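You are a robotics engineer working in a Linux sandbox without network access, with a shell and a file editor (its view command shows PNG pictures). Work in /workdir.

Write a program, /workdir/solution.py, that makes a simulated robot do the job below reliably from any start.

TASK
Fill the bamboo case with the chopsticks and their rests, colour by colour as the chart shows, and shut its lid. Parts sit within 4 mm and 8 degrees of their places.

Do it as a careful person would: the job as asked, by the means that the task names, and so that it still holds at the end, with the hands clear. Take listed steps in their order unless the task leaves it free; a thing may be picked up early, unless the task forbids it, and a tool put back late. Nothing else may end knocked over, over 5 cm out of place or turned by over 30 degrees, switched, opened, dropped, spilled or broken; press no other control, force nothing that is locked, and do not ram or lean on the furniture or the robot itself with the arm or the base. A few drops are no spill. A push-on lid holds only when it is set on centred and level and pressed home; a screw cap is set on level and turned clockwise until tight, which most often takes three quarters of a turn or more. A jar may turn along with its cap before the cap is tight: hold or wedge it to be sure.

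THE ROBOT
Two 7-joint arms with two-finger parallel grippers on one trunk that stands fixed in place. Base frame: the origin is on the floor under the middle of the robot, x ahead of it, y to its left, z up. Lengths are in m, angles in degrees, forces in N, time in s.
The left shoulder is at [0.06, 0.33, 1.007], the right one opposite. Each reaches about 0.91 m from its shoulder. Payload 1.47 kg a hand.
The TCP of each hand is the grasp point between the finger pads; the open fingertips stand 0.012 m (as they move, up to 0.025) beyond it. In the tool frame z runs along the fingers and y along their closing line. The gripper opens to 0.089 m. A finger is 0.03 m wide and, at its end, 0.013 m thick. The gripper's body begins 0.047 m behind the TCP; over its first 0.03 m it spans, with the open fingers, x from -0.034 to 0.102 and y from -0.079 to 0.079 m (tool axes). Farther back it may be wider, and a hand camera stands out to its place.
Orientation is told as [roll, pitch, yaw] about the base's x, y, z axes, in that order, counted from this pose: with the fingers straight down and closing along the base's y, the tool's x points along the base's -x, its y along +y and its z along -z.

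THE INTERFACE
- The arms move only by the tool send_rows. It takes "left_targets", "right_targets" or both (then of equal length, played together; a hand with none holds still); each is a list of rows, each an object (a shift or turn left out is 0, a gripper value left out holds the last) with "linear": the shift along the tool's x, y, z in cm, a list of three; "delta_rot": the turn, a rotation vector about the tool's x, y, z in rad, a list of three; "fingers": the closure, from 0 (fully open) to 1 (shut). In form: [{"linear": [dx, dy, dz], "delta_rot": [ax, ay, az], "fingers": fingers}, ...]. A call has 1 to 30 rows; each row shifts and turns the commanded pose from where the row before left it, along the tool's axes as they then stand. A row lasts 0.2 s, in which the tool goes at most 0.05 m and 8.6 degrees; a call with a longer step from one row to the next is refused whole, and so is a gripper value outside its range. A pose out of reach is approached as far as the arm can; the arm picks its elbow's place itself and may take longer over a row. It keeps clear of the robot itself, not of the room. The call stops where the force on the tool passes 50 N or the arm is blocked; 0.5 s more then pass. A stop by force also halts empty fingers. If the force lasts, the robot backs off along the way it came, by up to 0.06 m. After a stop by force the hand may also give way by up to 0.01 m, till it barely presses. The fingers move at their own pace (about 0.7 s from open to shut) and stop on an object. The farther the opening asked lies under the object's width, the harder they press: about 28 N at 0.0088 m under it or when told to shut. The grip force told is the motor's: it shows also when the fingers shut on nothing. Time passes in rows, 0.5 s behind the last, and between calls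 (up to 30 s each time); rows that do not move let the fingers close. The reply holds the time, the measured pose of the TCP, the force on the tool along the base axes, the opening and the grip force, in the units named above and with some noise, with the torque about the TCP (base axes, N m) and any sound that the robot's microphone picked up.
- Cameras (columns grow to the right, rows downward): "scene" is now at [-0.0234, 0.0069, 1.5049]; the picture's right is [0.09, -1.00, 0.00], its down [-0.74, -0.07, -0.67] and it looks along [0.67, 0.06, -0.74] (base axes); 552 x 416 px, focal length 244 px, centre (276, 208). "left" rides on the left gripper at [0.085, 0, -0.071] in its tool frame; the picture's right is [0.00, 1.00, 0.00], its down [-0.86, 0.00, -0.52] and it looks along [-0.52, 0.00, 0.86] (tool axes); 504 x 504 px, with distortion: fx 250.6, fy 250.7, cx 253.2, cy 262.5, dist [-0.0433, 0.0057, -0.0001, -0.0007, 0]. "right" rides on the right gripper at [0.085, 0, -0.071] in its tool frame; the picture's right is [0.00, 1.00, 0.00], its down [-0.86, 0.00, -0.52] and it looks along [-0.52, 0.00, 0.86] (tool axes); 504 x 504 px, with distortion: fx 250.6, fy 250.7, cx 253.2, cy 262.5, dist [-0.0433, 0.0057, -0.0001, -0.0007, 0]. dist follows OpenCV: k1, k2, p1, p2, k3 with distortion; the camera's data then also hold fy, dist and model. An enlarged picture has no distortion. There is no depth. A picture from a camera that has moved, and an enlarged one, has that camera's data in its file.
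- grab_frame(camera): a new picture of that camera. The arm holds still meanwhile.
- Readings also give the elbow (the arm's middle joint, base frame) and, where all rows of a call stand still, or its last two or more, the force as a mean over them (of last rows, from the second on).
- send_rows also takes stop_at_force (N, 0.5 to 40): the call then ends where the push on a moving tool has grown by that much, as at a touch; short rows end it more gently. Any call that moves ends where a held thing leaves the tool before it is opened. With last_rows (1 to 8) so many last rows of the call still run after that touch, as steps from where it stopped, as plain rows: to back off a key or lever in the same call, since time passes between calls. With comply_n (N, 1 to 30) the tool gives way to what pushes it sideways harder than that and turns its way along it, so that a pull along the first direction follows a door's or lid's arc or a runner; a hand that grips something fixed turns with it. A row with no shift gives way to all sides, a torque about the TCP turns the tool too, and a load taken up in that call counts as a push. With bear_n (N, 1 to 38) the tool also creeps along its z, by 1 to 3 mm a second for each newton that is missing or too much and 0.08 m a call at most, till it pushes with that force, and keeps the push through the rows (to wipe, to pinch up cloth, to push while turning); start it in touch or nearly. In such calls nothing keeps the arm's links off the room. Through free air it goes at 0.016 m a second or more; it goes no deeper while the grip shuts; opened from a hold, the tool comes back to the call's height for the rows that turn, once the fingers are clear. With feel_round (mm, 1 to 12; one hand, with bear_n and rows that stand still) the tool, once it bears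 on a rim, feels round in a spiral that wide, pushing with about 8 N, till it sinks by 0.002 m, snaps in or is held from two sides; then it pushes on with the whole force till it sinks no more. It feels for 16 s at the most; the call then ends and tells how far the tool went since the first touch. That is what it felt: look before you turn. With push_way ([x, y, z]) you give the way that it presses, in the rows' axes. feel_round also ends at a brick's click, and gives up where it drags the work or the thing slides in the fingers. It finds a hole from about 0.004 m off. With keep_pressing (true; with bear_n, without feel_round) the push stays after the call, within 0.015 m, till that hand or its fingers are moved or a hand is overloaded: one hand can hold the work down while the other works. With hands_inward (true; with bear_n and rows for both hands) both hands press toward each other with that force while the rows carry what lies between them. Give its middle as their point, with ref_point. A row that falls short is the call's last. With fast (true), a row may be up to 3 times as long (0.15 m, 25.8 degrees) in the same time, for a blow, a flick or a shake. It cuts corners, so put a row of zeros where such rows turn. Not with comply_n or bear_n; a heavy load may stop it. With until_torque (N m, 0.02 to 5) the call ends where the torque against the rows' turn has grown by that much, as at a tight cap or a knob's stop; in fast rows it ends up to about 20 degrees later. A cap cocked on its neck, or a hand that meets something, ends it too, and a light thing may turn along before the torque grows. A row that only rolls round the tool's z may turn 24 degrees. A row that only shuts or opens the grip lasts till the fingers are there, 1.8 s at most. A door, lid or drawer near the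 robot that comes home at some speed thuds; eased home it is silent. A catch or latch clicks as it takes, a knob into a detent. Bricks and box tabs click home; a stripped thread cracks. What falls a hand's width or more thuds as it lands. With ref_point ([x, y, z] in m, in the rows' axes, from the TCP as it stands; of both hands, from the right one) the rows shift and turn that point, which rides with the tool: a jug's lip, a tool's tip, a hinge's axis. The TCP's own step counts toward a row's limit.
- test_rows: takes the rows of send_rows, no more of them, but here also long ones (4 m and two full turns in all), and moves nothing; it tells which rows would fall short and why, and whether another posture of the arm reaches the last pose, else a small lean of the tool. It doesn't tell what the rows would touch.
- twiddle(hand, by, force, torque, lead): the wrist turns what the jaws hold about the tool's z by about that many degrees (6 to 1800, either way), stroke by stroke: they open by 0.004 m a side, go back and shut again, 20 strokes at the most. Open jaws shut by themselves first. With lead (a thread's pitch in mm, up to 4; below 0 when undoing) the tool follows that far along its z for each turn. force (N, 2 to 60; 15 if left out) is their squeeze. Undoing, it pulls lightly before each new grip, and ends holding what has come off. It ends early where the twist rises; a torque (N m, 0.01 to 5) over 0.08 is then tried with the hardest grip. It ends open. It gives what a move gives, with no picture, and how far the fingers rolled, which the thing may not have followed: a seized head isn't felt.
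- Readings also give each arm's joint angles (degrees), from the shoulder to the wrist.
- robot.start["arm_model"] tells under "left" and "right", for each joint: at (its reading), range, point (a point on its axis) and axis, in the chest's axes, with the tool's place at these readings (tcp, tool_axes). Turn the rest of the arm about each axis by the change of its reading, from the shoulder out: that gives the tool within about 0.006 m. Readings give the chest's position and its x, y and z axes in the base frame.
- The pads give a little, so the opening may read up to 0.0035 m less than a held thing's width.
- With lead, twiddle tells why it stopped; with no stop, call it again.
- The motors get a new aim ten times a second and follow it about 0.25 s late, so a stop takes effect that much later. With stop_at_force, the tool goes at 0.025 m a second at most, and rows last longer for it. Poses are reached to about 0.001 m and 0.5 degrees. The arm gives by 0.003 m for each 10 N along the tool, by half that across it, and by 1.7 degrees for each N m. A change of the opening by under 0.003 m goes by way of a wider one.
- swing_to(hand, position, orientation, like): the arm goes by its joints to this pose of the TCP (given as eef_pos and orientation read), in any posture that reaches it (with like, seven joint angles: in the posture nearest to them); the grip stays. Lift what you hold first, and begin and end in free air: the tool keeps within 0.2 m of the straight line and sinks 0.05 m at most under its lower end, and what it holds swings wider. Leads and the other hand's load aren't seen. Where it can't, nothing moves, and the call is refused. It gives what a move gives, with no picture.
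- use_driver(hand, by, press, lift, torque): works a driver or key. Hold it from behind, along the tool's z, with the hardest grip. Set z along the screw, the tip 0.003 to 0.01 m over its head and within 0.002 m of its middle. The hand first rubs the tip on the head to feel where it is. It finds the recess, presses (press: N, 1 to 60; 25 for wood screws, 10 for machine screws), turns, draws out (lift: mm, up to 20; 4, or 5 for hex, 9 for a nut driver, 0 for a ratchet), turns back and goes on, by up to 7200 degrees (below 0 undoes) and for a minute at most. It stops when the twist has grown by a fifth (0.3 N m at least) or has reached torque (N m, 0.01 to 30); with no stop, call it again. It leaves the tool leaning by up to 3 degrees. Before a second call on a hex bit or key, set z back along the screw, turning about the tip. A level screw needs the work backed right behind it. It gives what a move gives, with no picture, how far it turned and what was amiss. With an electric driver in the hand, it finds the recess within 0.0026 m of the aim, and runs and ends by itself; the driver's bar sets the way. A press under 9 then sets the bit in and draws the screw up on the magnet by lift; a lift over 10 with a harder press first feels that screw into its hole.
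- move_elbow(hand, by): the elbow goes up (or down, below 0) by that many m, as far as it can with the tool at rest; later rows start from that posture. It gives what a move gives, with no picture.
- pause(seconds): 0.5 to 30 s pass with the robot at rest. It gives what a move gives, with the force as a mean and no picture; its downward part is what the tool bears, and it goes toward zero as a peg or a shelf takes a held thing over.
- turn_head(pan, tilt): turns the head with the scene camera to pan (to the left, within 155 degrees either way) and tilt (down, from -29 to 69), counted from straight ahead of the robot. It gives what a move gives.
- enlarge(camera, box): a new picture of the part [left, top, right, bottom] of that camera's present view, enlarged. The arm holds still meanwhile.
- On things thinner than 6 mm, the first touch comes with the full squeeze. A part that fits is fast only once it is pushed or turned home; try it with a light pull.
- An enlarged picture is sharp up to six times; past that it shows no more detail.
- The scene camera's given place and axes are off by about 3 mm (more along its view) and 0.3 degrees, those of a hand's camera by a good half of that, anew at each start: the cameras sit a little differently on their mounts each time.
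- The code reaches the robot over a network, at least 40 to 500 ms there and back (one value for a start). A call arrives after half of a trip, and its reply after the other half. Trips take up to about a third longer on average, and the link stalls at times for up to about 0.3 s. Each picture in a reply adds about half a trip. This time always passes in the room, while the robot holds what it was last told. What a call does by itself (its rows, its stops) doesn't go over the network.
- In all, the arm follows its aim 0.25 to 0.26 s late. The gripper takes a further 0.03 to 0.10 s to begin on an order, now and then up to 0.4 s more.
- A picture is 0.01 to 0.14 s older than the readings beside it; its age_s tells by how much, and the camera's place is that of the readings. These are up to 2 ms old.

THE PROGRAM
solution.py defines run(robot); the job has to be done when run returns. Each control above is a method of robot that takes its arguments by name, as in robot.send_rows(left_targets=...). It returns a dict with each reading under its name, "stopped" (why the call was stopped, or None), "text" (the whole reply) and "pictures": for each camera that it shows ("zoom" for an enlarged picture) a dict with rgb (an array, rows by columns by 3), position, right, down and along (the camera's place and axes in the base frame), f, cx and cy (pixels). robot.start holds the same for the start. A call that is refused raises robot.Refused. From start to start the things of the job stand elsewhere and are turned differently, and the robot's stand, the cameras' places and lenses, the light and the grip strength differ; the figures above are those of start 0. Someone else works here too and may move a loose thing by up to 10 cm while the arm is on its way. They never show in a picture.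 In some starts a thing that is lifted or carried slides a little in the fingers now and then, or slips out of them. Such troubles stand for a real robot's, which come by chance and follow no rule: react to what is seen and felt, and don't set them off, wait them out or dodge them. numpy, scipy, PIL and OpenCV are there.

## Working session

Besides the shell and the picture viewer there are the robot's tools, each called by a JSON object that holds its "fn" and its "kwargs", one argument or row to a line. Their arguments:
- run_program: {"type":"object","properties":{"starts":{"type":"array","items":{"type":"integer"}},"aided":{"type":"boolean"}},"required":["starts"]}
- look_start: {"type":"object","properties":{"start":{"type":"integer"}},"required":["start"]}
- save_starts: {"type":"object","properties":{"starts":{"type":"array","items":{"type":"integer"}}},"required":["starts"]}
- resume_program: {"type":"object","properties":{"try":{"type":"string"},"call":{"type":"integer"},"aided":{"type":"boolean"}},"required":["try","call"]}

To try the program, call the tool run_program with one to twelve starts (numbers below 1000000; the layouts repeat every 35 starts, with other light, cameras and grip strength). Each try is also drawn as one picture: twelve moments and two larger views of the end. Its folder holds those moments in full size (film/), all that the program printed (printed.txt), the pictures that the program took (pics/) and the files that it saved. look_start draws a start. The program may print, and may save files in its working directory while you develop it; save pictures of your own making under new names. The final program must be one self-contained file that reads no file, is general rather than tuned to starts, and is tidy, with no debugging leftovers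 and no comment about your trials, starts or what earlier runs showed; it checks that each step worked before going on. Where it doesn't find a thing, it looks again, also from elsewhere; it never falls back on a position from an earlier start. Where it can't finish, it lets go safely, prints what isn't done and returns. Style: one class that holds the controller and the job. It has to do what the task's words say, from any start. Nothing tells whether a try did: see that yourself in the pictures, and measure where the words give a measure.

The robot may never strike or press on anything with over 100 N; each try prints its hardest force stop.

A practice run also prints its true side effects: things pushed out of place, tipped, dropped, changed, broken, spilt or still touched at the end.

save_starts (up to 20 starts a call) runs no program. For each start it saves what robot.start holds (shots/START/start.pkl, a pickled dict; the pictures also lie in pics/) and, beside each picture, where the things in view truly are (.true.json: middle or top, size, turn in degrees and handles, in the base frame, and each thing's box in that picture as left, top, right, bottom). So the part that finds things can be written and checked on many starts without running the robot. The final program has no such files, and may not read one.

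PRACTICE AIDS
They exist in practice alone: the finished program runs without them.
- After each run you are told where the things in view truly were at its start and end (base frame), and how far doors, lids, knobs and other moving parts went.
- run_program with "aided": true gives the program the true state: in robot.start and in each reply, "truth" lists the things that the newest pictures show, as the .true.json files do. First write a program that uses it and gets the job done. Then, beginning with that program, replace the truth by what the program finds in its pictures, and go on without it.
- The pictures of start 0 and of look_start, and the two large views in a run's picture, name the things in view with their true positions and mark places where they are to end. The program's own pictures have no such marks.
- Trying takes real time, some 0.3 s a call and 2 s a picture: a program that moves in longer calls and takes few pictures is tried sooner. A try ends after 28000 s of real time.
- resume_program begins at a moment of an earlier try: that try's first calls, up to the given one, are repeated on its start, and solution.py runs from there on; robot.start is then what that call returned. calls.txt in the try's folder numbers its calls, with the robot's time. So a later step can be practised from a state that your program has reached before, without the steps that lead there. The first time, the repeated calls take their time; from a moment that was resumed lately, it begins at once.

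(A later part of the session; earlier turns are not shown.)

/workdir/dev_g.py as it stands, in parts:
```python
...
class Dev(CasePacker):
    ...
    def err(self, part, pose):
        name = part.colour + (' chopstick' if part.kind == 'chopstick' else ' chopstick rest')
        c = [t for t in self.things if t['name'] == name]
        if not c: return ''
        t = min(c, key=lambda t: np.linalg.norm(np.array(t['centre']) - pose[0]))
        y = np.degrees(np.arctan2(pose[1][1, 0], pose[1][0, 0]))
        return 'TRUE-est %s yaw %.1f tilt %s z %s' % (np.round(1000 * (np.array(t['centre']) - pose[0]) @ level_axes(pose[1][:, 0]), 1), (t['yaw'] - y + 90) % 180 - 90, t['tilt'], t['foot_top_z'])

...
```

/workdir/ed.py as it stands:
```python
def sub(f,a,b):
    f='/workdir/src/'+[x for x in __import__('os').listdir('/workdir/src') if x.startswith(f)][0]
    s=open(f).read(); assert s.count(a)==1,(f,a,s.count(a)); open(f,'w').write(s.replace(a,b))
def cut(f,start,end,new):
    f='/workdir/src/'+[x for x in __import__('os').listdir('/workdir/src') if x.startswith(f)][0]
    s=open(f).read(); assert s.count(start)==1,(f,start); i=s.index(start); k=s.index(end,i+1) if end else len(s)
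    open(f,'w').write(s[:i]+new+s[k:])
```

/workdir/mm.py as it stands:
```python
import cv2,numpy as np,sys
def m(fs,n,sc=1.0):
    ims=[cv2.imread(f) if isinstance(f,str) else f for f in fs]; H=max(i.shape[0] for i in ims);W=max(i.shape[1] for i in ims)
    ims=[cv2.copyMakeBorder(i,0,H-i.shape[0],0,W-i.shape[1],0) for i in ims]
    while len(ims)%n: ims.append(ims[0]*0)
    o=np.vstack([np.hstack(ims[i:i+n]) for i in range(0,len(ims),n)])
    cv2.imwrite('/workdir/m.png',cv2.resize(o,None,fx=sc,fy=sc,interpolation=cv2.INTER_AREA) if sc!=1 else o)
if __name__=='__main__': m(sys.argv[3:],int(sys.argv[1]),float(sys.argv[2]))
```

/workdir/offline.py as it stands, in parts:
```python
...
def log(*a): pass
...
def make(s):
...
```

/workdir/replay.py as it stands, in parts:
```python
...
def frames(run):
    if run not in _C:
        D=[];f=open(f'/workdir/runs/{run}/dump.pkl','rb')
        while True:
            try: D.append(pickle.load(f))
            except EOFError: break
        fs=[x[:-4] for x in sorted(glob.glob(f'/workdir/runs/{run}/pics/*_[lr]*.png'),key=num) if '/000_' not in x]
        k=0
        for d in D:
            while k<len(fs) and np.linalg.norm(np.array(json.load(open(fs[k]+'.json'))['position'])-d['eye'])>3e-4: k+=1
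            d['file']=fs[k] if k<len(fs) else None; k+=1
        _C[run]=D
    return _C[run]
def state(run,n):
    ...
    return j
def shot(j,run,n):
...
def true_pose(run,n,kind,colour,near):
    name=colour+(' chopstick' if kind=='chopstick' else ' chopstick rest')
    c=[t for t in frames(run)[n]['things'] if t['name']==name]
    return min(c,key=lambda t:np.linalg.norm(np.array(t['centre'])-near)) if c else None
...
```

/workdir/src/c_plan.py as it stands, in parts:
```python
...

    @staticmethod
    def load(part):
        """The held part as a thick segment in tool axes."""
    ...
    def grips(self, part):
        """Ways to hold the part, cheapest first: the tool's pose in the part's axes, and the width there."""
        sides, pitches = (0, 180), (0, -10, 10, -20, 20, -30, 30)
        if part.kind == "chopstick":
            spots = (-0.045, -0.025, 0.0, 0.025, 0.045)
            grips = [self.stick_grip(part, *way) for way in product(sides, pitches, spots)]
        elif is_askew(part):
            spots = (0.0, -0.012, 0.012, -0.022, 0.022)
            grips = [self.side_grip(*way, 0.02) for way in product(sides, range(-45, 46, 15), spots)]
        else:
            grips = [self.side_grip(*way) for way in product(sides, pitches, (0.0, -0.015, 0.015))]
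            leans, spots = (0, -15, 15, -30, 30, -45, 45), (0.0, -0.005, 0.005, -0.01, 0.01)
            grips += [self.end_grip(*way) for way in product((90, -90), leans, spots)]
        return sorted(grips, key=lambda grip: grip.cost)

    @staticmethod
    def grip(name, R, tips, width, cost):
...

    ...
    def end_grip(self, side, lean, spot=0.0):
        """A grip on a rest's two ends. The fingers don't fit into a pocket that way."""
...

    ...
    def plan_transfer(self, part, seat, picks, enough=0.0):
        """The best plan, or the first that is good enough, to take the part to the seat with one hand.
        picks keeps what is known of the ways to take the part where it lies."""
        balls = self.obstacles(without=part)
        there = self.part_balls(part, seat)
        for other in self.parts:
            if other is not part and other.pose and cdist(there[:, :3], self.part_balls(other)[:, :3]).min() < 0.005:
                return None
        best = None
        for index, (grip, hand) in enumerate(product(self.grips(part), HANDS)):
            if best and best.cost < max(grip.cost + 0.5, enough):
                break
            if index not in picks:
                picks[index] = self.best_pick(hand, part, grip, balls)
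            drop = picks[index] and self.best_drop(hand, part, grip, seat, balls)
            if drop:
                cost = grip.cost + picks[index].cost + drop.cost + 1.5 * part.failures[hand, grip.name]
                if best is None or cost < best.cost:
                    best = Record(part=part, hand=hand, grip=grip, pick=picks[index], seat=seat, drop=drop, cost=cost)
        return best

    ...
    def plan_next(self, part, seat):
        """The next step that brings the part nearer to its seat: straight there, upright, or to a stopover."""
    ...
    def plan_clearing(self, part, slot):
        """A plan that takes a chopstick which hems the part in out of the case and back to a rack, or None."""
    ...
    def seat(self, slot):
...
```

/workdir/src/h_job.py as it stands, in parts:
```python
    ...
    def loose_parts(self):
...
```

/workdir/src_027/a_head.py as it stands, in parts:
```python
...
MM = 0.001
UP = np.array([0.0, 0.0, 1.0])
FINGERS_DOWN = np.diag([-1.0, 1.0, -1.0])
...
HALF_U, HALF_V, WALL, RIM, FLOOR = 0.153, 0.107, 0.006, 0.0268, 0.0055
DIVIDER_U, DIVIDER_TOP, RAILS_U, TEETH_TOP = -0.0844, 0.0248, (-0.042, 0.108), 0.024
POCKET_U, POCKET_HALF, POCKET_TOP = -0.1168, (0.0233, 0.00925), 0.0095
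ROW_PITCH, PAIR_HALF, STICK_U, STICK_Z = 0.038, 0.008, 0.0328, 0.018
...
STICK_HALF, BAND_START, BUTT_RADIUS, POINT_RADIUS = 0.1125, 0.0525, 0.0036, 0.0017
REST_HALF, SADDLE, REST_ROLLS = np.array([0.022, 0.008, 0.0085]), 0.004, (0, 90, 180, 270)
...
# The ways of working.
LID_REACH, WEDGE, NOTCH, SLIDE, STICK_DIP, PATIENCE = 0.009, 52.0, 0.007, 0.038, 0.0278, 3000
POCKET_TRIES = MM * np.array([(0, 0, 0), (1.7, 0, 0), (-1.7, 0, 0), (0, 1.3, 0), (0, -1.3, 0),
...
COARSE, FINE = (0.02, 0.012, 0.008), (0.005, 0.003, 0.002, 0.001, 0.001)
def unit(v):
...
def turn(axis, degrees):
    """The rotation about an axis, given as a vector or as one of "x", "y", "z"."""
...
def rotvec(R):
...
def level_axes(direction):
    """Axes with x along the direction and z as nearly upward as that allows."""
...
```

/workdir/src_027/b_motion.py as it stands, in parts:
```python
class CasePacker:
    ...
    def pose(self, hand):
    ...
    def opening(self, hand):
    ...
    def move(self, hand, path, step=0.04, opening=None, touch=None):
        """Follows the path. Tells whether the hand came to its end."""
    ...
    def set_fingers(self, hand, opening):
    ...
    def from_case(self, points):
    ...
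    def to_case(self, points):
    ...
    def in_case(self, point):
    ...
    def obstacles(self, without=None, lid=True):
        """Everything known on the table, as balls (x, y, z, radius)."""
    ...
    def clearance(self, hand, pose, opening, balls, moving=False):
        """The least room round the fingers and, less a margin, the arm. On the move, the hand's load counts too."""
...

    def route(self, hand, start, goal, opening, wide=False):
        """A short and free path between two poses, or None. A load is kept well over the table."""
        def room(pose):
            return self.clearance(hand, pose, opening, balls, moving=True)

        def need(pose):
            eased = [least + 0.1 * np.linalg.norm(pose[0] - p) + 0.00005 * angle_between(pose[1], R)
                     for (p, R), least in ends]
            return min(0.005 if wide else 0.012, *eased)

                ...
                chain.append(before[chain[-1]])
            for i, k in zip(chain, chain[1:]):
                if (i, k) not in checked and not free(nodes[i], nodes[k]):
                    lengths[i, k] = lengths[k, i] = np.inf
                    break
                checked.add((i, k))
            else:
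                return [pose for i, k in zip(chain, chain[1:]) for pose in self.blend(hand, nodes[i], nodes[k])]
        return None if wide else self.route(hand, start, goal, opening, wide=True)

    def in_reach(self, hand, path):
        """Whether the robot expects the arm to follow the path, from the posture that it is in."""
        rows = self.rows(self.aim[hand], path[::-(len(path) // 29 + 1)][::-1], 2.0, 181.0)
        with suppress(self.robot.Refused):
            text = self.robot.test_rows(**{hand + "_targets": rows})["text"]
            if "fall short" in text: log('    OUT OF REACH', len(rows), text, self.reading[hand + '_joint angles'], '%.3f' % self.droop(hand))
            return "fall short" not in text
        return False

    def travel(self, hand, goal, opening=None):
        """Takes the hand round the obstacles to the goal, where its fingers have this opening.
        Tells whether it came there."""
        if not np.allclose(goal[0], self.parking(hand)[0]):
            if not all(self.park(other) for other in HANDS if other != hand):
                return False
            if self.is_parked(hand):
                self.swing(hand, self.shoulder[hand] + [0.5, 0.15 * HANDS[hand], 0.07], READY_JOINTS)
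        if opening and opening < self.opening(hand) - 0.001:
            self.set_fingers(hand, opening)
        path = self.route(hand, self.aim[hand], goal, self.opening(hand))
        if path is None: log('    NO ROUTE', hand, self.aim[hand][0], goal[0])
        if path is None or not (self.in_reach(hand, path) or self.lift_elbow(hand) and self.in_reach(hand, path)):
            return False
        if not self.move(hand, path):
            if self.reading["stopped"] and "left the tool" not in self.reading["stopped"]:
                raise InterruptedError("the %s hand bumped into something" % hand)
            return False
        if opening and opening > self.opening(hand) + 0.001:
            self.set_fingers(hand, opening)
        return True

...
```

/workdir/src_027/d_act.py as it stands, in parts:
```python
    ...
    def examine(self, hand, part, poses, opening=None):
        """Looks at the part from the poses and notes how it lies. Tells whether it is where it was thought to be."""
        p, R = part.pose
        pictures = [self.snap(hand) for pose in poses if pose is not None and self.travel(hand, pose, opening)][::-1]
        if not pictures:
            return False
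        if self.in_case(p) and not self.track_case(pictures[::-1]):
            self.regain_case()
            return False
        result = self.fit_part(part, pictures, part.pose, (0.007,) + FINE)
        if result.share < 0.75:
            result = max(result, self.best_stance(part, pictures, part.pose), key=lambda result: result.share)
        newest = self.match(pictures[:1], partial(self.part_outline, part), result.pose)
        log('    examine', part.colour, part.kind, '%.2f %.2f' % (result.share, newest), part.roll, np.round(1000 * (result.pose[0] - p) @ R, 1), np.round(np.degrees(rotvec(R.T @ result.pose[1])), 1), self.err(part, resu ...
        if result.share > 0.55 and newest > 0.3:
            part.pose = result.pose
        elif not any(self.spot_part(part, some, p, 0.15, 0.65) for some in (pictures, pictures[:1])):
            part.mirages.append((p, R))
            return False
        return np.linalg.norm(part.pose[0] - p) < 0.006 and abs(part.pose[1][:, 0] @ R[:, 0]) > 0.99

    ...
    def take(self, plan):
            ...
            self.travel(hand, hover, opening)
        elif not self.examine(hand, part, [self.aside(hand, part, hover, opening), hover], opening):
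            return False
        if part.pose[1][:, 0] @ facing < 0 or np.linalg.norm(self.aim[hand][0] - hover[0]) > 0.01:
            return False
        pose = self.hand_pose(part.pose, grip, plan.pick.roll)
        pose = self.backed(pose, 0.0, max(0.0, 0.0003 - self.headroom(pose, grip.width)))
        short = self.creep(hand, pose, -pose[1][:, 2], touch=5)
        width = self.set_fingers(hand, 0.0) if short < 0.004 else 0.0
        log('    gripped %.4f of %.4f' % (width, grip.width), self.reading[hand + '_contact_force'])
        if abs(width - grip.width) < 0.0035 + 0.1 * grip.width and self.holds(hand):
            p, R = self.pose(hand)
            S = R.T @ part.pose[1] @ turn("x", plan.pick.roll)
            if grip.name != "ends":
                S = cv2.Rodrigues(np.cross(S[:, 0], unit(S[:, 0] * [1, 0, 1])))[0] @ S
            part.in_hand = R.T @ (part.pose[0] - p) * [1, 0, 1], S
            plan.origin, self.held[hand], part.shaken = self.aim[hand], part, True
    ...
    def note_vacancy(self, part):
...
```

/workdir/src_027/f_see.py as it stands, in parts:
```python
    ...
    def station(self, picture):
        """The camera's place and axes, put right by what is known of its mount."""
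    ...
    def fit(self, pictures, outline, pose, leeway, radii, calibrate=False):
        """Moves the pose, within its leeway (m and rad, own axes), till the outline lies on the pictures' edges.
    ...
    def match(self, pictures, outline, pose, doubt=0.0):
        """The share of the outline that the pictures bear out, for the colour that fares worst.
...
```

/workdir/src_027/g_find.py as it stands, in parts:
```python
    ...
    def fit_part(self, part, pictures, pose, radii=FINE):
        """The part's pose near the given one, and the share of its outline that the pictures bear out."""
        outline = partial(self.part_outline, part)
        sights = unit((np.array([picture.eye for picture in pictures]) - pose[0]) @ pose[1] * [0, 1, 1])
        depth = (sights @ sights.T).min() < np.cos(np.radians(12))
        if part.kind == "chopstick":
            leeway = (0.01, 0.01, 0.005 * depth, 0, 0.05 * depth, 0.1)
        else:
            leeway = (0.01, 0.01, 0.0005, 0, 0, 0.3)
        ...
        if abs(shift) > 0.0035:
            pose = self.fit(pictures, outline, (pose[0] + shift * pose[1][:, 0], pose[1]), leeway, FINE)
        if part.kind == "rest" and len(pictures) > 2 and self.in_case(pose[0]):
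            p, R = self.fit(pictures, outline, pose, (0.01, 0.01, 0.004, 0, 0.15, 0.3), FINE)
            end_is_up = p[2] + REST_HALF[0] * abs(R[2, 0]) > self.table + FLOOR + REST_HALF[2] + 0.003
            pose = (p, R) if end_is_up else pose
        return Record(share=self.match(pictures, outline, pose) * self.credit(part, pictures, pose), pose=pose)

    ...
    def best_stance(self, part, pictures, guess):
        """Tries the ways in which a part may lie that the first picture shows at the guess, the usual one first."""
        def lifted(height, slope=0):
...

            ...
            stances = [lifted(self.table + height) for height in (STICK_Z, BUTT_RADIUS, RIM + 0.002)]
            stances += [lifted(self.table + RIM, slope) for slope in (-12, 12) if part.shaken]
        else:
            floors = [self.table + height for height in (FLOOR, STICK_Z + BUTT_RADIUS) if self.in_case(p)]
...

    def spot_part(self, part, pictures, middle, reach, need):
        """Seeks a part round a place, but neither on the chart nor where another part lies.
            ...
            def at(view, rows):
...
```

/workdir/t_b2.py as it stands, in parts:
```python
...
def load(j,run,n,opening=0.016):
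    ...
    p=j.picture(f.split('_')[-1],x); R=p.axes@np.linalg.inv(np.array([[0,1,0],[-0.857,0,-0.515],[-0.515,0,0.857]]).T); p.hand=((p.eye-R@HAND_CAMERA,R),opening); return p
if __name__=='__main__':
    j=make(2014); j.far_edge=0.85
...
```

View /workdir/m.png

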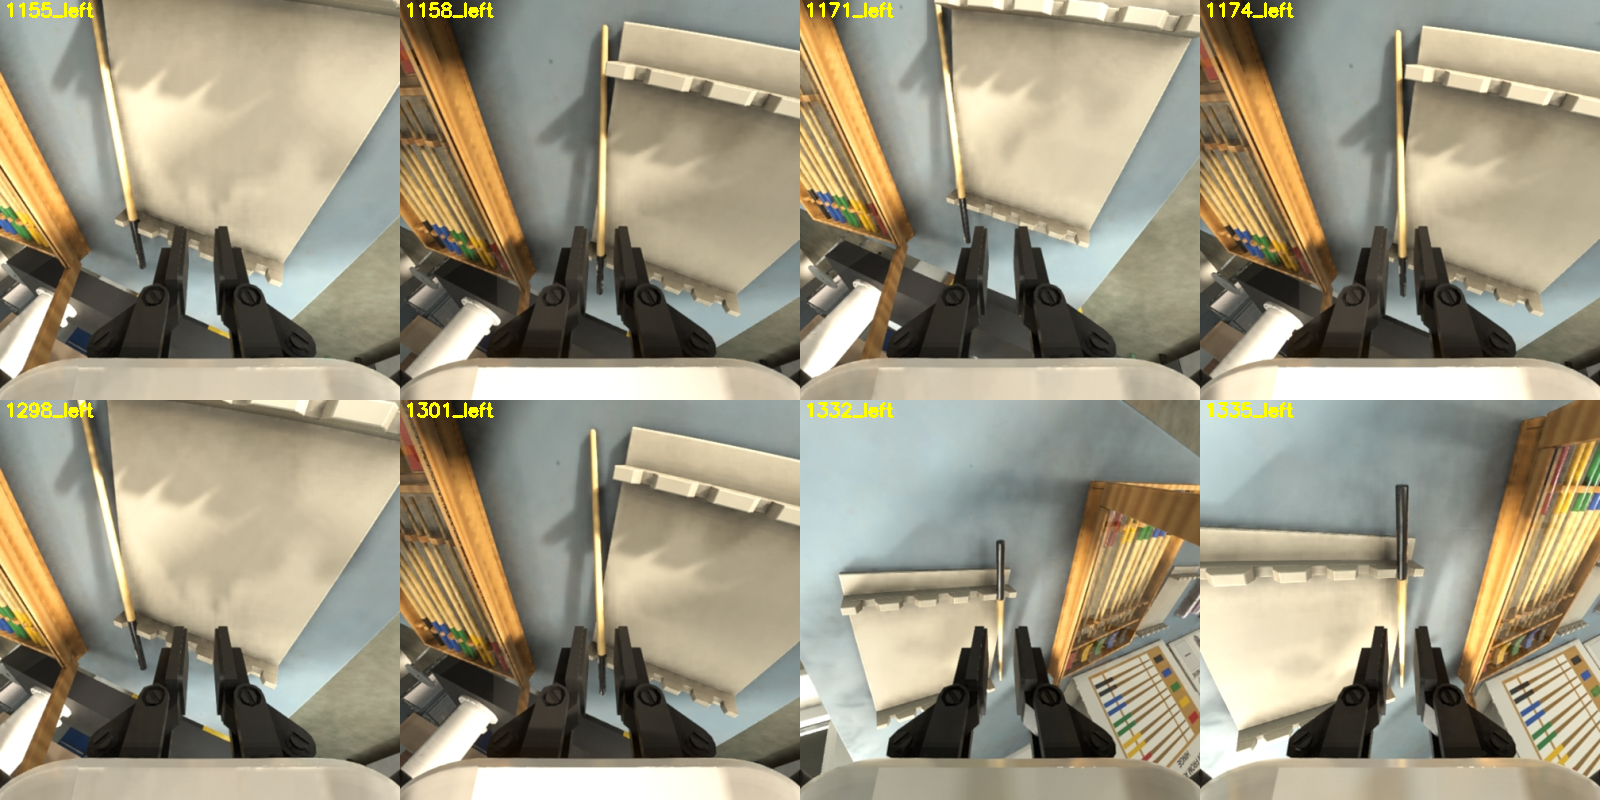

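```bash
cd /workdir && cat > t_slope.py <<'EOF'
from replay import *
def cases():
    for f in sorted(glob.glob('runs/02[3456]_start*/log.txt')):
        run=f.split('/')[1]
        if not glob.glob(f'runs/{run}/pics'): continue
        L=[l.rstrip() for l in open(f)]; ns=[]
        for l in L:
            m=re.match(r'      #(\d+)',l)
            if m: ns.append(int(m.group(1)))
            w=l.split()
            if w and ((w[0]=='examine' and w[2]=='chopstick') or w[0]=='ROLL') and 'TRUE' in l:
                z=eval(l[l.rindex('['):])
                use=ns[-2:][::-1] if w[0]=='examine' else ns[-3:]
                yield run,w[0],w[1],use,z
def evaluate(which,limit=999):
    out=[];seen=set()
    for run,how,colour,ns,z in cases():
        sloped=z[1]-z[0]>0.014
        if sloped!=(which=='sloped'): continue
        D=frames(run)
        T=[t for t in D[ns[0]]['things'] if t['name']==colour+' chopstick' and t['foot_top_z']==z]
        if not T or not all(D[n]['file'] for n in ns): continue
        j=state(run,ns[0]); P=[shot(j,run,n) for n in ns]
        mine=[p for p in j.parts if (p.kind,p.colour)==('chopstick',colour) and p.pose]
        if not mine: continue
        t=min(T,key=lambda t:np.linalg.norm(np.array(t['centre'])-P[0].eye)); c=np.array(t['centre'])
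        part=min(mine,key=lambda p:np.linalg.norm(p.pose[0]-c)); p,R=part.pose
        if np.linalg.norm(p-c)>0.03: continue
        part.shaken=SHAKEN
        # a level guess that looks right in the first picture
        eye=j.station(P[0])[0]; at=lambda q:eye+(q-eye)*(0.758-eye[2])/(q[2]-eye[2])
        a,b=at(c+0.0825*R[:,0]),at(c-0.1*R[:,0]); x=unit(a-b); guess=a-0.0825*x,level_axes(x)
        t0=time.time(); r=j.best_stance(part,P,guess); dt=time.time()-t0
        q,S=r.pose; e=1000*(c-q)@S; ext=1000*(2*STICK_HALF*abs(S[2,0])+0.007-(z[1]-z[0]))
        sights=unit((np.array([x.eye for x in P])-q)@S*[0,1,1]); par=np.degrees(np.arccos((sights@sights.T).min().clip(-1,1)))
        bad=abs(e[0])>4 or abs(e[1])>2 or abs(e[2])>3.5 or abs(ext)>9
        out.append(bad)
        if which=='sloped' or bad: print(run[-4:],how[:4],colour,ns,z,'%.2f'%r.share,np.round(e,1),'ext %.0f'%ext,'par %.0f'%par,'%.1fs'%dt,'BAD'*bool(bad))
        if len(out)>=limit: break
    print(which,sum(out),'bad of',len(out))
if __name__=='__main__':
    SHAKEN=sys.argv[2]=='1'
    evaluate(sys.argv[1],int(sys.argv[3]) if len(sys.argv)>3 else 999)
EOF
python t_slope.py sloped 1; python - <<'EOF'
import json
for t in json.load(open('/workdir/shots/19/pics/000_scene.true.json'))['things']:
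    if 'chopstick' not in t['name'] or 'rack' in t['name']: print(t)
EOF
```

```text
1108 exam red [19, 18] [0.745, 0.777] 0.98 [-0.5  0.4 -0.6] ext 1 par 21 0.1s 
1108 exam red [21, 20] [0.745, 0.777] 1.00 [-0.5  0.1 -1. ] ext 1 par 20 0.1s 
1108 exam red [67, 66] [0.745, 0.777] 1.00 [-0.4  0.5 -0.8] ext 1 par 20 0.1s 
1109 exam yellow [31, 30] [0.752, 0.774] 1.00 [-1.1  0.9  1.8] ext 3 par 19 0.1s 
1109 exam yellow [33, 32] [0.752, 0.774] 0.95 [ 0.4  0.5 -1.8] ext -0 par 20 0.1s 
1109 exam green [56, 55] [0.759, 0.778] 0.96 [-1.   0.6  0.5] ext 1 par 19 0.1s 
1109 exam green [64, 63] [0.743, 0.785] 0.93 [-0.5  0.4  0.2] ext 1 par 18 0.1s 
1109 exam blue [102, 101] [0.745, 0.775] 0.83 [ 0.2  0.2 -0.5] ext 0 par 23 0.9s 
1109 exam blue [104, 103] [0.745, 0.775] 0.82 [ 0.  -0.2 -0.2] ext 0 par 19 0.6s 
1110 exam yellow [273, 272] [0.753, 0.769] 0.98 [ 1.   0.8 -1.1] ext 1 par 20 0.1s 
1110 exam yellow [275, 274] [0.753, 0.769] 1.00 [0.4 0.8 0.1] ext -0 par 19 0.1s 
1112 exam yellow [32, 31] [0.745, 0.804] 1.00 [ 1.8 -0.2 -0.8] ext 1 par 25 0.2s 
1112 exam yellow [38, 37] [0.745, 0.804] 0.97 [ 0.8 -0.4  1. ] ext -4 par 20 0.3s 
1112 exam blue [72, 71] [0.756, 0.779] 0.96 [ 0.4  0.1 -0.5] ext -4 par 24 0.1s 
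1113 exam red [26, 25] [0.753, 0.768] 0.98 [-0.6 -0.8  0.2] ext 0 par 21 0.1s 
1114 exam black [152, 151] [0.75, 0.782] 0.90 [ 0.5  1.  -0.4] ext -2 par 21 0.5s 
1114 exam black [154, 153] [0.75, 0.782] 0.95 [ 0.2  1.5 -0.2] ext -2 par 21 0.1s 
1114 exam red [300, 299] [0.749, 0.784] 0.92 [ 0.1  0.8 -0.7] ext -3 par 22 0.4s 
1114 exam red [303, 302] [0.75, 0.784] 0.96 [-0.1  0.1  0.6] ext -1 par 22 0.1s 
1114 exam red [305, 304] [0.75, 0.784] 0.95 [-0.7  0.9  0.7] ext -1 par 20 0.1s 
1115 exam green [49, 48] [0.74, 0.801] 0.97 [-0.4  0.4 -1.1] ext 2 par 20 0.1s 
1118 exam yellow [40, 39] [0.759, 0.776] 0.96 [ 0.3 -0.3  0.5] ext -4 par 20 0.1s 
1118 exam blue [112, 111] [0.751, 0.777] 0.95 [ 0.6 -0.1 -0.4] ext -0 par 20 0.1s 
1118 exam blue [114, 113] [0.751, 0.777] 0.92 [ 0.5  0.1 -0.4] ext -1 par 20 0.1s 
1118 exam blue [117, 116] [0.751, 0.777] 0.83 [ 1.1 -0.9 -0.6] ext -3 par 19 0.5s 
1118 exam blue [119, 118] [0.751, 0.777] 0.91 [ 1.6 -0.8 -1.4] ext 0 par 21 0.9s 
1118 exam blue [122, 121] [0.751, 0.777] 0.98 [ 0.5 -0.5  0.1] ext -0 par 20 0.1s 
1118 exam blue [124, 123] [0.751, 0.777] 0.90 [ 1.4 -0.7 -0.5] ext -1 par 19 0.9s 
1118 exam blue [127, 126] [0.75, 0.778] 0.97 [ 0.4 -0.6 -0.2] ext -3 par 21 0.2s 
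1118 exam blue [129, 128] [0.75, 0.778] 0.91 [ 1.2 -0.6 -0.9] ext -4 par 19 0.7s 
1118 exam blue [132, 131] [0.75, 0.776] 0.98 [ 1.6 -0.7 -0.1] ext -4 par 21 0.1s 
1118 exam blue [134, 133] [0.75, 0.776] 0.91 [ 0.9 -0.4 -0.6] ext -3 par 20 0.8s 
1118 exam blue [137, 136] [0.75, 0.775] 0.98 [-0.3  0.   0.4] ext -4 par 20 0.2s 
1118 exam blue [139, 138] [0.75, 0.775] 0.98 [ 0.7 -0.7  0.7] ext -3 par 19 0.1s 
1118 exam blue [142, 141] [0.751, 0.775] 0.93 [ 0.4 -0.3  0.7] ext -4 par 20 0.1s 
1118 exam blue [144, 143] [0.751, 0.775] 0.98 [ 0.4 -0.4 -0.2] ext -2 par 20 0.1s 
1118 exam blue [147, 146] [0.751, 0.774] 0.98 [ 1.2 -0.5 -0.3] ext -3 par 20 0.1s 
1118 exam blue [149, 148] [0.751, 0.774] 0.97 [ 1.2 -0.  -0.7] ext -4 par 20 0.2s 
1118 exam blue [152, 151] [0.751, 0.775] 0.97 [ 2.6 -0.7 -1.6] ext -2 par 20 0.1s 
1118 exam blue [154, 153] [0.751, 0.775] 1.00 [ 0.5 -0.5 -0.1] ext -2 par 20 0.1s 
1118 exam blue [157, 156] [0.751, 0.774] 0.98 [ 1.1 -0.7 -0.7] ext -3 par 20 0.1s 
1118 exam blue [159, 158] [0.751, 0.774] 0.83 [ 1.7 -0.6 -1.2] ext -2 par 20 0.5s 
1118 exam blue [162, 161] [0.75, 0.775] 0.98 [ 0.5 -0.4  0.6] ext -4 par 21 0.1s 
1118 exam blue [164, 163] [0.75, 0.775] 0.92 [ 0.7 -0.4 -0.1] ext -4 par 19 0.1s 
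1118 exam blue [167, 166] [0.75, 0.775] 0.92 [ 0.9 -0.1  0.3] ext -6 par 20 0.4s 
1118 exam blue [169, 168] [0.75, 0.775] 1.00 [ 0.9 -0.   0.3] ext -3 par 20 0.2s 
1118 exam blue [172, 171] [0.752, 0.77] 1.00 [ 1.1 -0.4  0.2] ext -3 par 21 0.2s 
1118 exam blue [232, 231] [0.752, 0.771] 0.85 [ 1.  -0.3 -0.2] ext 0 par 19 0.5s 
1120 ROLL yellow [66, 67, 68] [0.744, 0.782] 0.98 [-0.1  1.2 -0. ] ext -2 par 64 0.4s 
1120 exam yellow [70, 69] [0.744, 0.782] 1.00 [-0.2  1.  -0.9] ext -2 par 25 0.3s 
1121 ROLL green [55, 56, 57] [0.756, 0.776] 0.92 [-0.1  1.3 -0.3] ext -2 par 70 0.9s 
1121 exam green [59, 58] [0.756, 0.776] 0.96 [ 0.6  1.1 -0.4] ext -1 par 21 0.2s 
1122 ROLL yellow [38, 39, 40] [0.74, 0.774] 0.94 [-0.3  0.2 -0.1] ext -0 par 89 0.2s 
1122 exam yellow [42, 41] [0.74, 0.774] 0.98 [-0.8  0.2  1. ] ext -2 par 20 0.1s 
1122 ROLL yellow [50, 51, 52] [0.752, 0.77] 0.99 [-0.1  0.9  0. ] ext -3 par 76 0.1s 
1122 exam yellow [54, 53] [0.752, 0.77] 1.00 [ 0.6  1.1 -0.8] ext -3 par 20 0.1s 
1123 ROLL red [18, 19, 20] [0.761, 0.776] 0.98 [-0.7 -0.7  0.1] ext -2 par 47 0.4s 
1123 exam red [22, 21] [0.761, 0.776] 0.98 [-1.   0.5 -1.6] ext -1 par 24 0.1s 
1126 exam blue [96, 95] [0.752, 0.773] 1.00 [0.6 0.3 1.3] ext -2 par 19 0.1s 
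1126 exam blue [98, 97] [0.752, 0.773] 1.00 [0.5 0.5 0.6] ext -2 par 19 0.1s 
1128 ROLL black [107, 108, 109] [0.745, 0.788] 0.88 [ 0.6 -0.8 -0.2] ext 0 par 84 0.7s 
1128 exam black [111, 110] [0.745, 0.788] 0.81 [ 0.3 -0.2 -0.7] ext -1 par 20 0.5s 
sloped 0 bad of 62
{'name': 'bamboo case', 'centre': [0.545, 0.247, 0.753], 'size': [0.306, 0.214, 0.027], 'yaw': -171.0, 'tilt': 0, 'foot_top_z': [0.74, 0.767], 'box': [228, 152, 307, 233]}
```

```bash
cd /workdir && cat > t_b4.py <<'EOF'
from t_b2 import *
j=make(2014); j.far_edge=0.85
np.set_printoptions(precision=4)
def fit_free(part,P,pose,radii):
    outline=partial(j.part_outline,part); lee=(0.01,0.01,0.005,0,0.05,0.1)
    pose=j.fit(P,outline,pose,lee,radii)
    return j.match(P,outline,pose),pose
for colour,sets in (('black',((1158,1155),(1318,1315),(1335,1332))),('blue',((543,540),(554,551),(602,599),(526,529,532),(615,612),(684,681),(1082,1086,1089)))):
    part=min([p for p in j.parts if p.kind=='chopstick' and p.colour==colour],key=lambda p:p.pose[0][1]); part.shaken=True
    for ns in sets:
        P=[load(j,'027_start2014',n) for n in ns]
        s=j.spot_part(part,P,np.array([0.6,0.03,0.76]),0.1,0.3); g=part.pose
        print(colour,ns,'spot %.2f'%s,g[0],g[1][2,0].round(3))
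        eye=j.station(P[0])[0]; p,R=g[0],level_axes(g[1][:,0]*[1,1,0])
        def at(q,h): return eye+(q-eye)*(0.74+h-eye[2])/(q[2]-eye[2])
        band,point=p+0.0825*g[1][:,0],p-STICK_HALF*g[1][:,0]
        for hb,hp in (0.018,0.018),(0.02,0.003),(0.028,0.003),(0.004,0.025):
            a,b=at(band,hb),at(point,hp); x=unit(a-b)
            sh,pose=fit_free(part,P,(a-0.0825*x,level_axes(x)),(0.007,)+FINE)
            print('      ',hb,hp,'%.2f'%sh,pose[0],pose[1][2,0].round(3))
EOF
python t_b4.py
```

```text
black (1158, 1155) spot 0.84 [0.5836 0.03   0.7533] 0.095
       0.018 0.018 0.84 [0.5836 0.03   0.7533] 0.094
       0.02 0.003 0.84 [0.5836 0.03   0.7533] 0.095
       0.028 0.003 0.84 [0.5836 0.03   0.7533] 0.095
       0.004 0.025 0.67 [0.5608 0.0284 0.7504] 0.015
black (1318, 1315) spot 0.81 [0.5814 0.032  0.758 ] 0.0
       0.018 0.018 0.92 [0.5802 0.0338 0.7542] 0.085
       0.02 0.003 0.92 [0.5802 0.0339 0.754 ] 0.088
       0.028 0.003 0.92 [0.5802 0.0339 0.7541] 0.088
       0.004 0.025 0.71 [0.583  0.0312 0.76  ] -0.103
black (1335, 1332) spot 0.79 [0.5815 0.0319 0.758 ] 0.0
       0.018 0.018 0.95 [0.5807 0.0341 0.7536] 0.08
       0.02 0.003 0.95 [0.5806 0.0342 0.7534] 0.085
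       0.028 0.003 0.95 [0.5806 0.0342 0.7534] 0.085
       0.004 0.025 0.81 [0.5837 0.0342 0.7543] -0.003
blue (543, 540) spot 0.81 [0.6298 0.0523 0.758 ] 0.0
       0.018 0.018 0.93 [0.6279 0.054  0.7543] 0.098
       0.02 0.003 0.93 [0.6279 0.054  0.7541] 0.101
       0.028 0.003 0.93 [0.6279 0.054  0.7541] 0.101
       0.004 0.025 0.78 [0.6313 0.0533 0.7566] -0.019
blue (554, 551) spot 1.00 [0.6307 0.0527 0.7564] 0.118
       0.018 0.018 1.00 [0.6307 0.0527 0.7564] 0.118
       0.02 0.003 1.00 [0.6307 0.0527 0.7564] 0.118
       0.028 0.003 1.00 [0.6307 0.0527 0.7564] 0.118
       0.004 0.025 1.00 [0.6306 0.0527 0.7563] 0.116
blue (602, 599) spot 0.78 [0.6298 0.0523 0.758 ] 0.0
       0.018 0.018 0.89 [0.6312 0.0554 0.7523] 0.064
       0.02 0.003 0.90 [0.6305 0.0559 0.7512] 0.088
       0.028 0.003 0.92 [0.6276 0.0535 0.7549] 0.104
       0.004 0.025 0.86 [0.632  0.0551 0.7533] 0.036
blue (526, 529, 532) spot 0.90 [0.6343 0.0485 0.7688] 0.0
       0.018 0.018 0.96 [0.6326 0.0511 0.7628] 0.078
       0.02 0.003 0.96 [0.6303 0.0534 0.7571] 0.116
       0.028 0.003 0.94 [0.6303 0.0534 0.7571] 0.116
       0.004 0.025 0.84 [0.6284 0.0544 0.7543] 0.076
blue (615, 612) spot 0.78 [0.6303 0.0525 0.758 ] -0.0
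       0.018 0.018 0.86 [0.6281 0.0522 0.7578] 0.055
       0.02 0.003 0.90 [0.6274 0.0535 0.7553] 0.104
       0.028 0.003 0.92 [0.6272 0.0532 0.7556] 0.106
       0.004 0.025 0.72 [0.632  0.0527 0.7581] -0.058
blue (684, 681) spot 0.81 [0.6301 0.0522 0.758 ] 0.0
       0.018 0.018 0.95 [0.6281 0.0537 0.7545] 0.096
       0.02 0.003 0.95 [0.628  0.0539 0.7542] 0.101
       0.028 0.003 0.95 [0.628  0.0538 0.7543] 0.101
       0.004 0.025 0.81 [0.6309 0.0531 0.7566] -0.004
blue (1082, 1086, 1089) spot 0.80 [0.6284 0.0554 0.758 ] 0.0
       0.018 0.018 0.84 [0.6289 0.056  0.757 ] 0.107
       0.02 0.003 0.84 [0.6289 0.056  0.7569] 0.108
       0.028 0.003 0.84 [0.6289 0.056  0.757 ] 0.108
       0.004 0.025 0.86 [0.6289 0.056  0.757 ] 0.106
```

```bash
cd /workdir && python - <<'EOF'
from ed import *
# sloped sticks
sub('g','''            pose = self.fit(pictures, outline, (pose[0] + shift * pose[1][:, 0], pose[1]), leeway, FINE)
''','''            pose = self.fit(pictures, outline, (pose[0] + shift * pose[1][:, 0], pose[1]), leeway, FINE)
        if part.kind == "chopstick" and len(pictures) > 1 and not depth:
            sloped = self.fit(pictures, outline, pose, (0.01, 0.01, 0.005, 0, 0.05, 0.1), (0.007,) + FINE)
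            gain = self.match(pictures, outline, sloped) - self.match(pictures, outline, pose)
            pose = sloped if abs(sloped[1][2, 0]) > 0.05 and gain > 0.03 else pose
''')
sub('d','''            part.pose = result.pose
        elif not any(''','''            part.pose = result.pose
            part.shaken &= part.kind == "rest" or result.share < 0.75
        elif not any(''')
sub('d','''width = self.set_fingers(hand, 0.0) if short < 0.004 else 0.0''','''width = self.set_fingers(hand, 0.0) if short < (0.007 if part.kind == "chopstick" else 0.004) else 0.0''')
sub('c','1.5 * part.failures[hand, grip.name]','1.5 * part.failures[hand, grip.name] ** 2')
sub('a','0.0278, 3000','0.0278, 5000')
# pace
sub('b','''    def in_reach(self, hand, path):''','''    def paced(self, hand, path):
        """The path in shorter steps where there is little room, since the arm cuts corners at speed."""
        balls = self.obstacles(without=self.held[hand])
        rooms = [self.clearance(hand, pose, self.opening(hand), balls, moving=True) for pose in path]
        poses = []
        for i, ((p, R), (q, S)) in enumerate(zip([self.aim[hand]] + path, path)):
            count = int(0.024 / max(min(rooms[max(i - 2, 0):i + 2]), 0.007)) + 1
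            poses += [(p + t * (q - p), R @ cv2.Rodrigues(t * rotvec(R.T @ S))[0])
                      for t in np.arange(1, count + 1) / count]
        return poses

    def in_reach(self, hand, path):''')
sub('b','''        if not self.move(hand, path):
            if self.reading["stopped"] and''','''        if not self.move(hand, self.paced(hand, path)):
            if self.reading["stopped"] and''')
sub('b','def route(self, hand, start, goal, opening, wide=False):','def route(self, hand, start, goal, opening, wide=False, margin=0.012):')
sub('b','return min(0.005 if wide else 0.012, *eased)','return min(margin, *eased)')
sub('b','''        return None if wide else self.route(hand, start, goal, opening, wide=True)''','''        if margin < 0.01:
            return None
        return self.route(hand, start, goal, opening, wide=True, margin=0.005 if wide else margin)''')
# bays
sub('a','''POCKET_U, POCKET_HALF, POCKET_TOP''','''BAYS_U = (-0.0632, 0.129)
POCKET_U, POCKET_HALF, POCKET_TOP''')
sub('c','''            grips += [self.end_grip(*way) for way in product((90, -90), leans, spots)]
''','''            grips += [self.end_grip(*way) for way in product((90, -90), leans, spots)]
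            bays = [u for u in BAYS_U if self.in_case(part.pose[0]) and abs(self.to_case(part.pose[0])[0] - u) < 0.012]
            grips += [self.bay_grip(part, *way) for way in product(bays, sides, (0, -8, 8), (0, -10, 10, -20, 20))]
''')
sub('c','''    @staticmethod
    def hand_pose(''','''    def bay_grip(self, part, bay, side, pitch, roll):
        """A grip on the ends of a rest in a narrow bay: the fingers stand square in the bay, however the rest lies."""
        p, R = part.pose
        S = self.case[1] @ turn("x", roll) @ turn("y", pitch) @ turn("z", side) @ FINGERS_DOWN
        tips = self.from_case([bay, *self.to_case(p)[1:]]) + 0.002 * UP
        tips += (tips[2] - self.table - TEETH_TOP) * unit(self.case[1][:, 0]) * np.tan(np.radians(pitch))
        width = 2 * abs(R.T @ S[:, 1]) @ REST_HALF
        return self.grip("ends", R.T @ S, R.T @ (tips - p), width, 5 + (pitch / 8) ** 2 + (roll / 10) ** 2)

    @staticmethod
    def hand_pose(''')
EOF
python t_b3.py; cat > t_bay.py <<'EOF'
from offline import *
rng=np.random.default_rng(int(sys.argv[1])); ok=0; n=0
for k in range(int(sys.argv[2])):
    s=int(rng.integers(35)); j=make(s); filled=3*int(rng.integers(0,4))+2
    for sl in j.slots[:filled]:
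        p=[p for p in j.loose_parts() if (p.kind,p.colour)==(sl.kind,sl.colour)][0]; j.note_vacancy(p); sl.part=p; p.pose=j.seat(sl)
    sl=j.slots[filled]; part=[p for p in j.loose_parts() if (p.kind,p.colour)==(sl.kind,sl.colour)][0]; j.note_vacancy(part)
    a=rng.uniform(-25,25); span=22*abs(np.sin(np.radians(a)))+8*np.cos(np.radians(a)); bay=BAYS_U[int(rng.integers(2))]
    u=bay+MM*rng.uniform(-1,1)*(18-span); v=rng.uniform(-0.078,sl.v-0.008-0.004-0.023)
    part.pose=j.from_case([u,v,FLOOR+REST_HALF[2]]),j.case[1]@turn('z',90+a); part.shaken=True; part.roll=int(rng.choice([0,0,90,180]))
    t0=time.time(); plan=j.plan_next(part,j.seat(sl)); how=''
    if not plan:
        plan=j.plan_clearing(part,sl); how='clear'
    n+=1; ok+=bool(plan)
    print(s,'u %.0f v %.0f (slot %.0f) a %.0f roll %d'%(1000*u,1000*v,1000*sl.v,a,part.roll),how,plan and (plan.hand,plan.grip.name,'%.1f %.1f'%(plan.grip.cost,plan.cost),'%.0f'%(1000*plan.pick.opening)),'%.0fs'%(time.time()-t0),flush=True)
print(ok,'of',n)
EOF
python t_bay.py 0 24
```

```text
1155 fit 0.84 [0.5836 0.03   0.7533] 0.095 spot 0.84 [0.5836 0.03   0.7533] 0.095 tips in stick axes [ 3.4 -2.9 -6.4] tool z [-0.16  0.32 -0.93]
1171 fit 0.91 [0.5834 0.0309 0.7537] 0.091 spot 0.57 [0.5814 0.029  0.758 ] -0.0 tips in stick axes [  0.   -4.3 -10.2] tool z [-0.14  0.32 -0.94]
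1186 fit 0.87 [0.5837 0.0308 0.7542] 0.086 spot 0.67 [0.5812 0.0289 0.758 ] -0.0 tips in stick axes [  0.3  -3.2 -10.8] tool z [-0.14  0.33 -0.93]
1298 fit 0.86 [0.5838 0.0338 0.7536] 0.094 spot 0.69 [0.5816 0.0315 0.758 ] -0.0 tips in stick axes [ 0.6 -2.3 -8.8] tool z [-0.16  0.32 -0.93]
1315 fit 0.92 [0.5802 0.0338 0.7542] 0.085 spot 0.92 [0.5802 0.0338 0.7542] 0.085 tips in stick axes [-2.9 -1.7 -3.1] tool z [-0.01  0.46 -0.89]
1332 fit 0.95 [0.5803 0.0337 0.7542] 0.085 spot 0.95 [0.5807 0.0341 0.7536] 0.08 tips in stick axes [23.5 -0.5 -2.8] tool z [-0.01  0.46 -0.89]
(543, 540) spot 0.93 [0.6279 0.054  0.7543] 0.098 tips in stick axes [-0.8  5.9 10.2] tool z [ 0.1   0.47 -0.88]
(554, 551) spot 1.00 [0.6307 0.0527 0.7564] 0.118 tips in stick axes [-6.3 -1.4  0.2] tool z [ 0.1   0.47 -0.88]
(578, 575) spot 0.97 [0.6301 0.0529 0.756 ] 0.114 tips in stick axes [24.5  1.4 10. ] tool z [ 0.1   0.47 -0.88]
(602, 599) spot 0.92 [0.6273 0.0536 0.7547] 0.112 tips in stick axes [23.4  3.6  8.9] tool z [ 0.1   0.47 -0.88]
(526, 529, 532) spot 0.96 [0.6327 0.051  0.7629] 0.077 tips in stick axes [62.  17.3 -9.1] tool z [-0.15  0.63 -0.76]
(1099, 1096) spot 1.00 [0.6299 0.0548 0.757 ] 0.117 tips in stick axes [-20.3   0.6  -0.2] tool z [ 0.1   0.47 -0.88]
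(1082, 1086, 1089) spot 0.86 [0.6288 0.056  0.7569] 0.107 tips in stick axes [58.4 27.3  4.7] tool z [-0.13  0.63 -0.76]
29 u -69 v -43 (slot 0) a -12 roll 0  ('left', 'ends', '6.0 7.1', '59') 1s
22 u 130 v -73 (slot -38) a 5 roll 90 clear None 4s
9 u -65 v -74 (slot -38) a -25 roll 180 clear None 4s
29 u -65 v -28 (slot 76) a 18 roll 90  ('left', 'ends', '5.0 5.3', '57') 0s
14 u -62 v -5 (slot 76) a -19 roll 90  ('left', 'ends', '5.0 5.3', '57') 0s
26 u 130 v -25 (slot 38) a 25 roll 180 clear None 1s
29 u 133 v -55 (slot 0) a -6 roll 0  ('left', 'ends', '5.0 5.5', '55') 2s
13 u 137 v -49 (slot 38) a -1 roll 180  ('left', 'ends', '5.0 5.5', '54') 1s
23 u 127 v -61 (slot 0) a -9 roll 90  ('left', 'ends', '5.0 7.1', '52') 2s
11 u 125 v -74 (slot -38) a -14 roll 90 clear None 4s
14 u 124 v -76 (slot -38) a -13 roll 180 clear None 3s
20 u 124 v -72 (slot 76) a -2 roll 180 clear None 2s
19 u 130 v -54 (slot 38) a -15 roll 0  ('left', 'ends', '6.0 8.7', '59') 2s
31 u 128 v -73 (slot 0) a -15 roll 180 clear None 2s
17 u -61 v -57 (slot 0) a 21 roll 0  ('left', 'ends', '5.0 5.3', '57') 1s
1 u -56 v -41 (slot 38) a 6 roll 180  ('left', 'ends', '5.0 5.3', '55') 0s
29 u -58 v -76 (slot -38) a -0 roll 90 clear None 3s
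9 u 124 v -47 (slot 0) a 11 roll 180  ('right', 'ends', '6.0 6.5', '58') 1s
33 u 130 v -73 (slot -38) a 23 roll 0 clear None 4s
28 u 132 v -74 (slot -38) a -18 roll 180 clear None 4s
8 u 133 v -56 (slot 38) a -13 roll 180 clear None 1s
14 u -71 v -47 (slot 0) a -3 roll 180  ('left', 'ends', '5.0 7.9', '51') 1s
6 u 127 v -45 (slot 0) a -24 roll 90  ('right', 'ends', '6.0 6.5', '59') 0s
5 u -61 v -75 (slot 0) a 21 roll 0 clear None 1s
12 of 24
```

```bash
cd /workdir && python - <<'EOF'
from ed import *
sub('g','''            stances += [lifted(self.table + RIM, slope) for slope in (-12, 12) if part.shaken]
''','''            stances += [lifted(self.table + STICK_Z - BUTT_RADIUS, slope) for slope in (-5, 5)]
            stances += [lifted(self.table + RIM, slope) for slope in (-12, 12) if part.shaken]
''')
EOF
python t_b3.py | head -6; python t_slope.py sloped 0 | tail -8 | cut -c1-150;  python t_slope.py level 0 200
```

```text
1155 fit 0.84 [0.5836 0.03   0.7533] 0.095 spot 0.84 [0.5836 0.03   0.7533] 0.095 tips in stick axes [ 3.4 -2.9 -6.4] tool z [-0.16  0.32 -0.93]
1171 fit 0.91 [0.5834 0.0309 0.7537] 0.091 spot 0.57 [0.5814 0.029  0.758 ] -0.0 tips in stick axes [  0.   -4.3 -10.2] tool z [-0.14  0.32 -0.94]
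1186 fit 0.87 [0.5837 0.0308 0.7542] 0.086 spot 0.67 [0.5812 0.0289 0.758 ] -0.0 tips in stick axes [  0.3  -3.2 -10.8] tool z [-0.14  0.33 -0.93]
1298 fit 0.86 [0.5838 0.0338 0.7536] 0.094 spot 0.69 [0.5816 0.0315 0.758 ] -0.0 tips in stick axes [ 0.6 -2.3 -8.8] tool z [-0.16  0.32 -0.93]
1315 fit 0.92 [0.5802 0.0338 0.7542] 0.085 spot 0.92 [0.5802 0.0338 0.7542] 0.085 tips in stick axes [-2.9 -1.7 -3.1] tool z [-0.01  0.46 -0.89]
1332 fit 0.95 [0.5803 0.0337 0.7542] 0.085 spot 0.95 [0.5807 0.0341 0.7536] 0.08 tips in stick axes [23.5 -0.5 -2.8] tool z [-0.01  0.46 -0.89]
1122 exam yellow [54, 53] [0.752, 0.77] 1.00 [ 0.6  1.1 -0.8] ext -3 par 20 0.1s 
1123 ROLL red [18, 19, 20] [0.761, 0.776] 0.98 [-0.7 -0.7  0.1] ext -2 par 47 0.4s 
1123 exam red [22, 21] [0.761, 0.776] 0.98 [-1.   0.5 -1.6] ext -1 par 24 0.1s 
1126 exam blue [96, 95] [0.752, 0.773] 1.00 [0.6 0.3 1.3] ext -2 par 19 0.1s 
1126 exam blue [98, 97] [0.752, 0.773] 1.00 [0.5 0.5 0.6] ext -2 par 19 0.1s 
1128 ROLL black [107, 108, 109] [0.745, 0.788] 0.88 [ 0.6 -0.8 -0.2] ext 0 par 84 0.2s 
1128 exam black [111, 110] [0.745, 0.788] 0.81 [ 0.3 -0.2 -0.7] ext -1 par 20 0.5s 
sloped 0 bad of 62
1115 exam black [117, 116] [0.753, 0.763] 0.77 [ 5.6  0.4 -4.9] ext 8 par 20 0.6s BAD
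level 1 bad of 200
```

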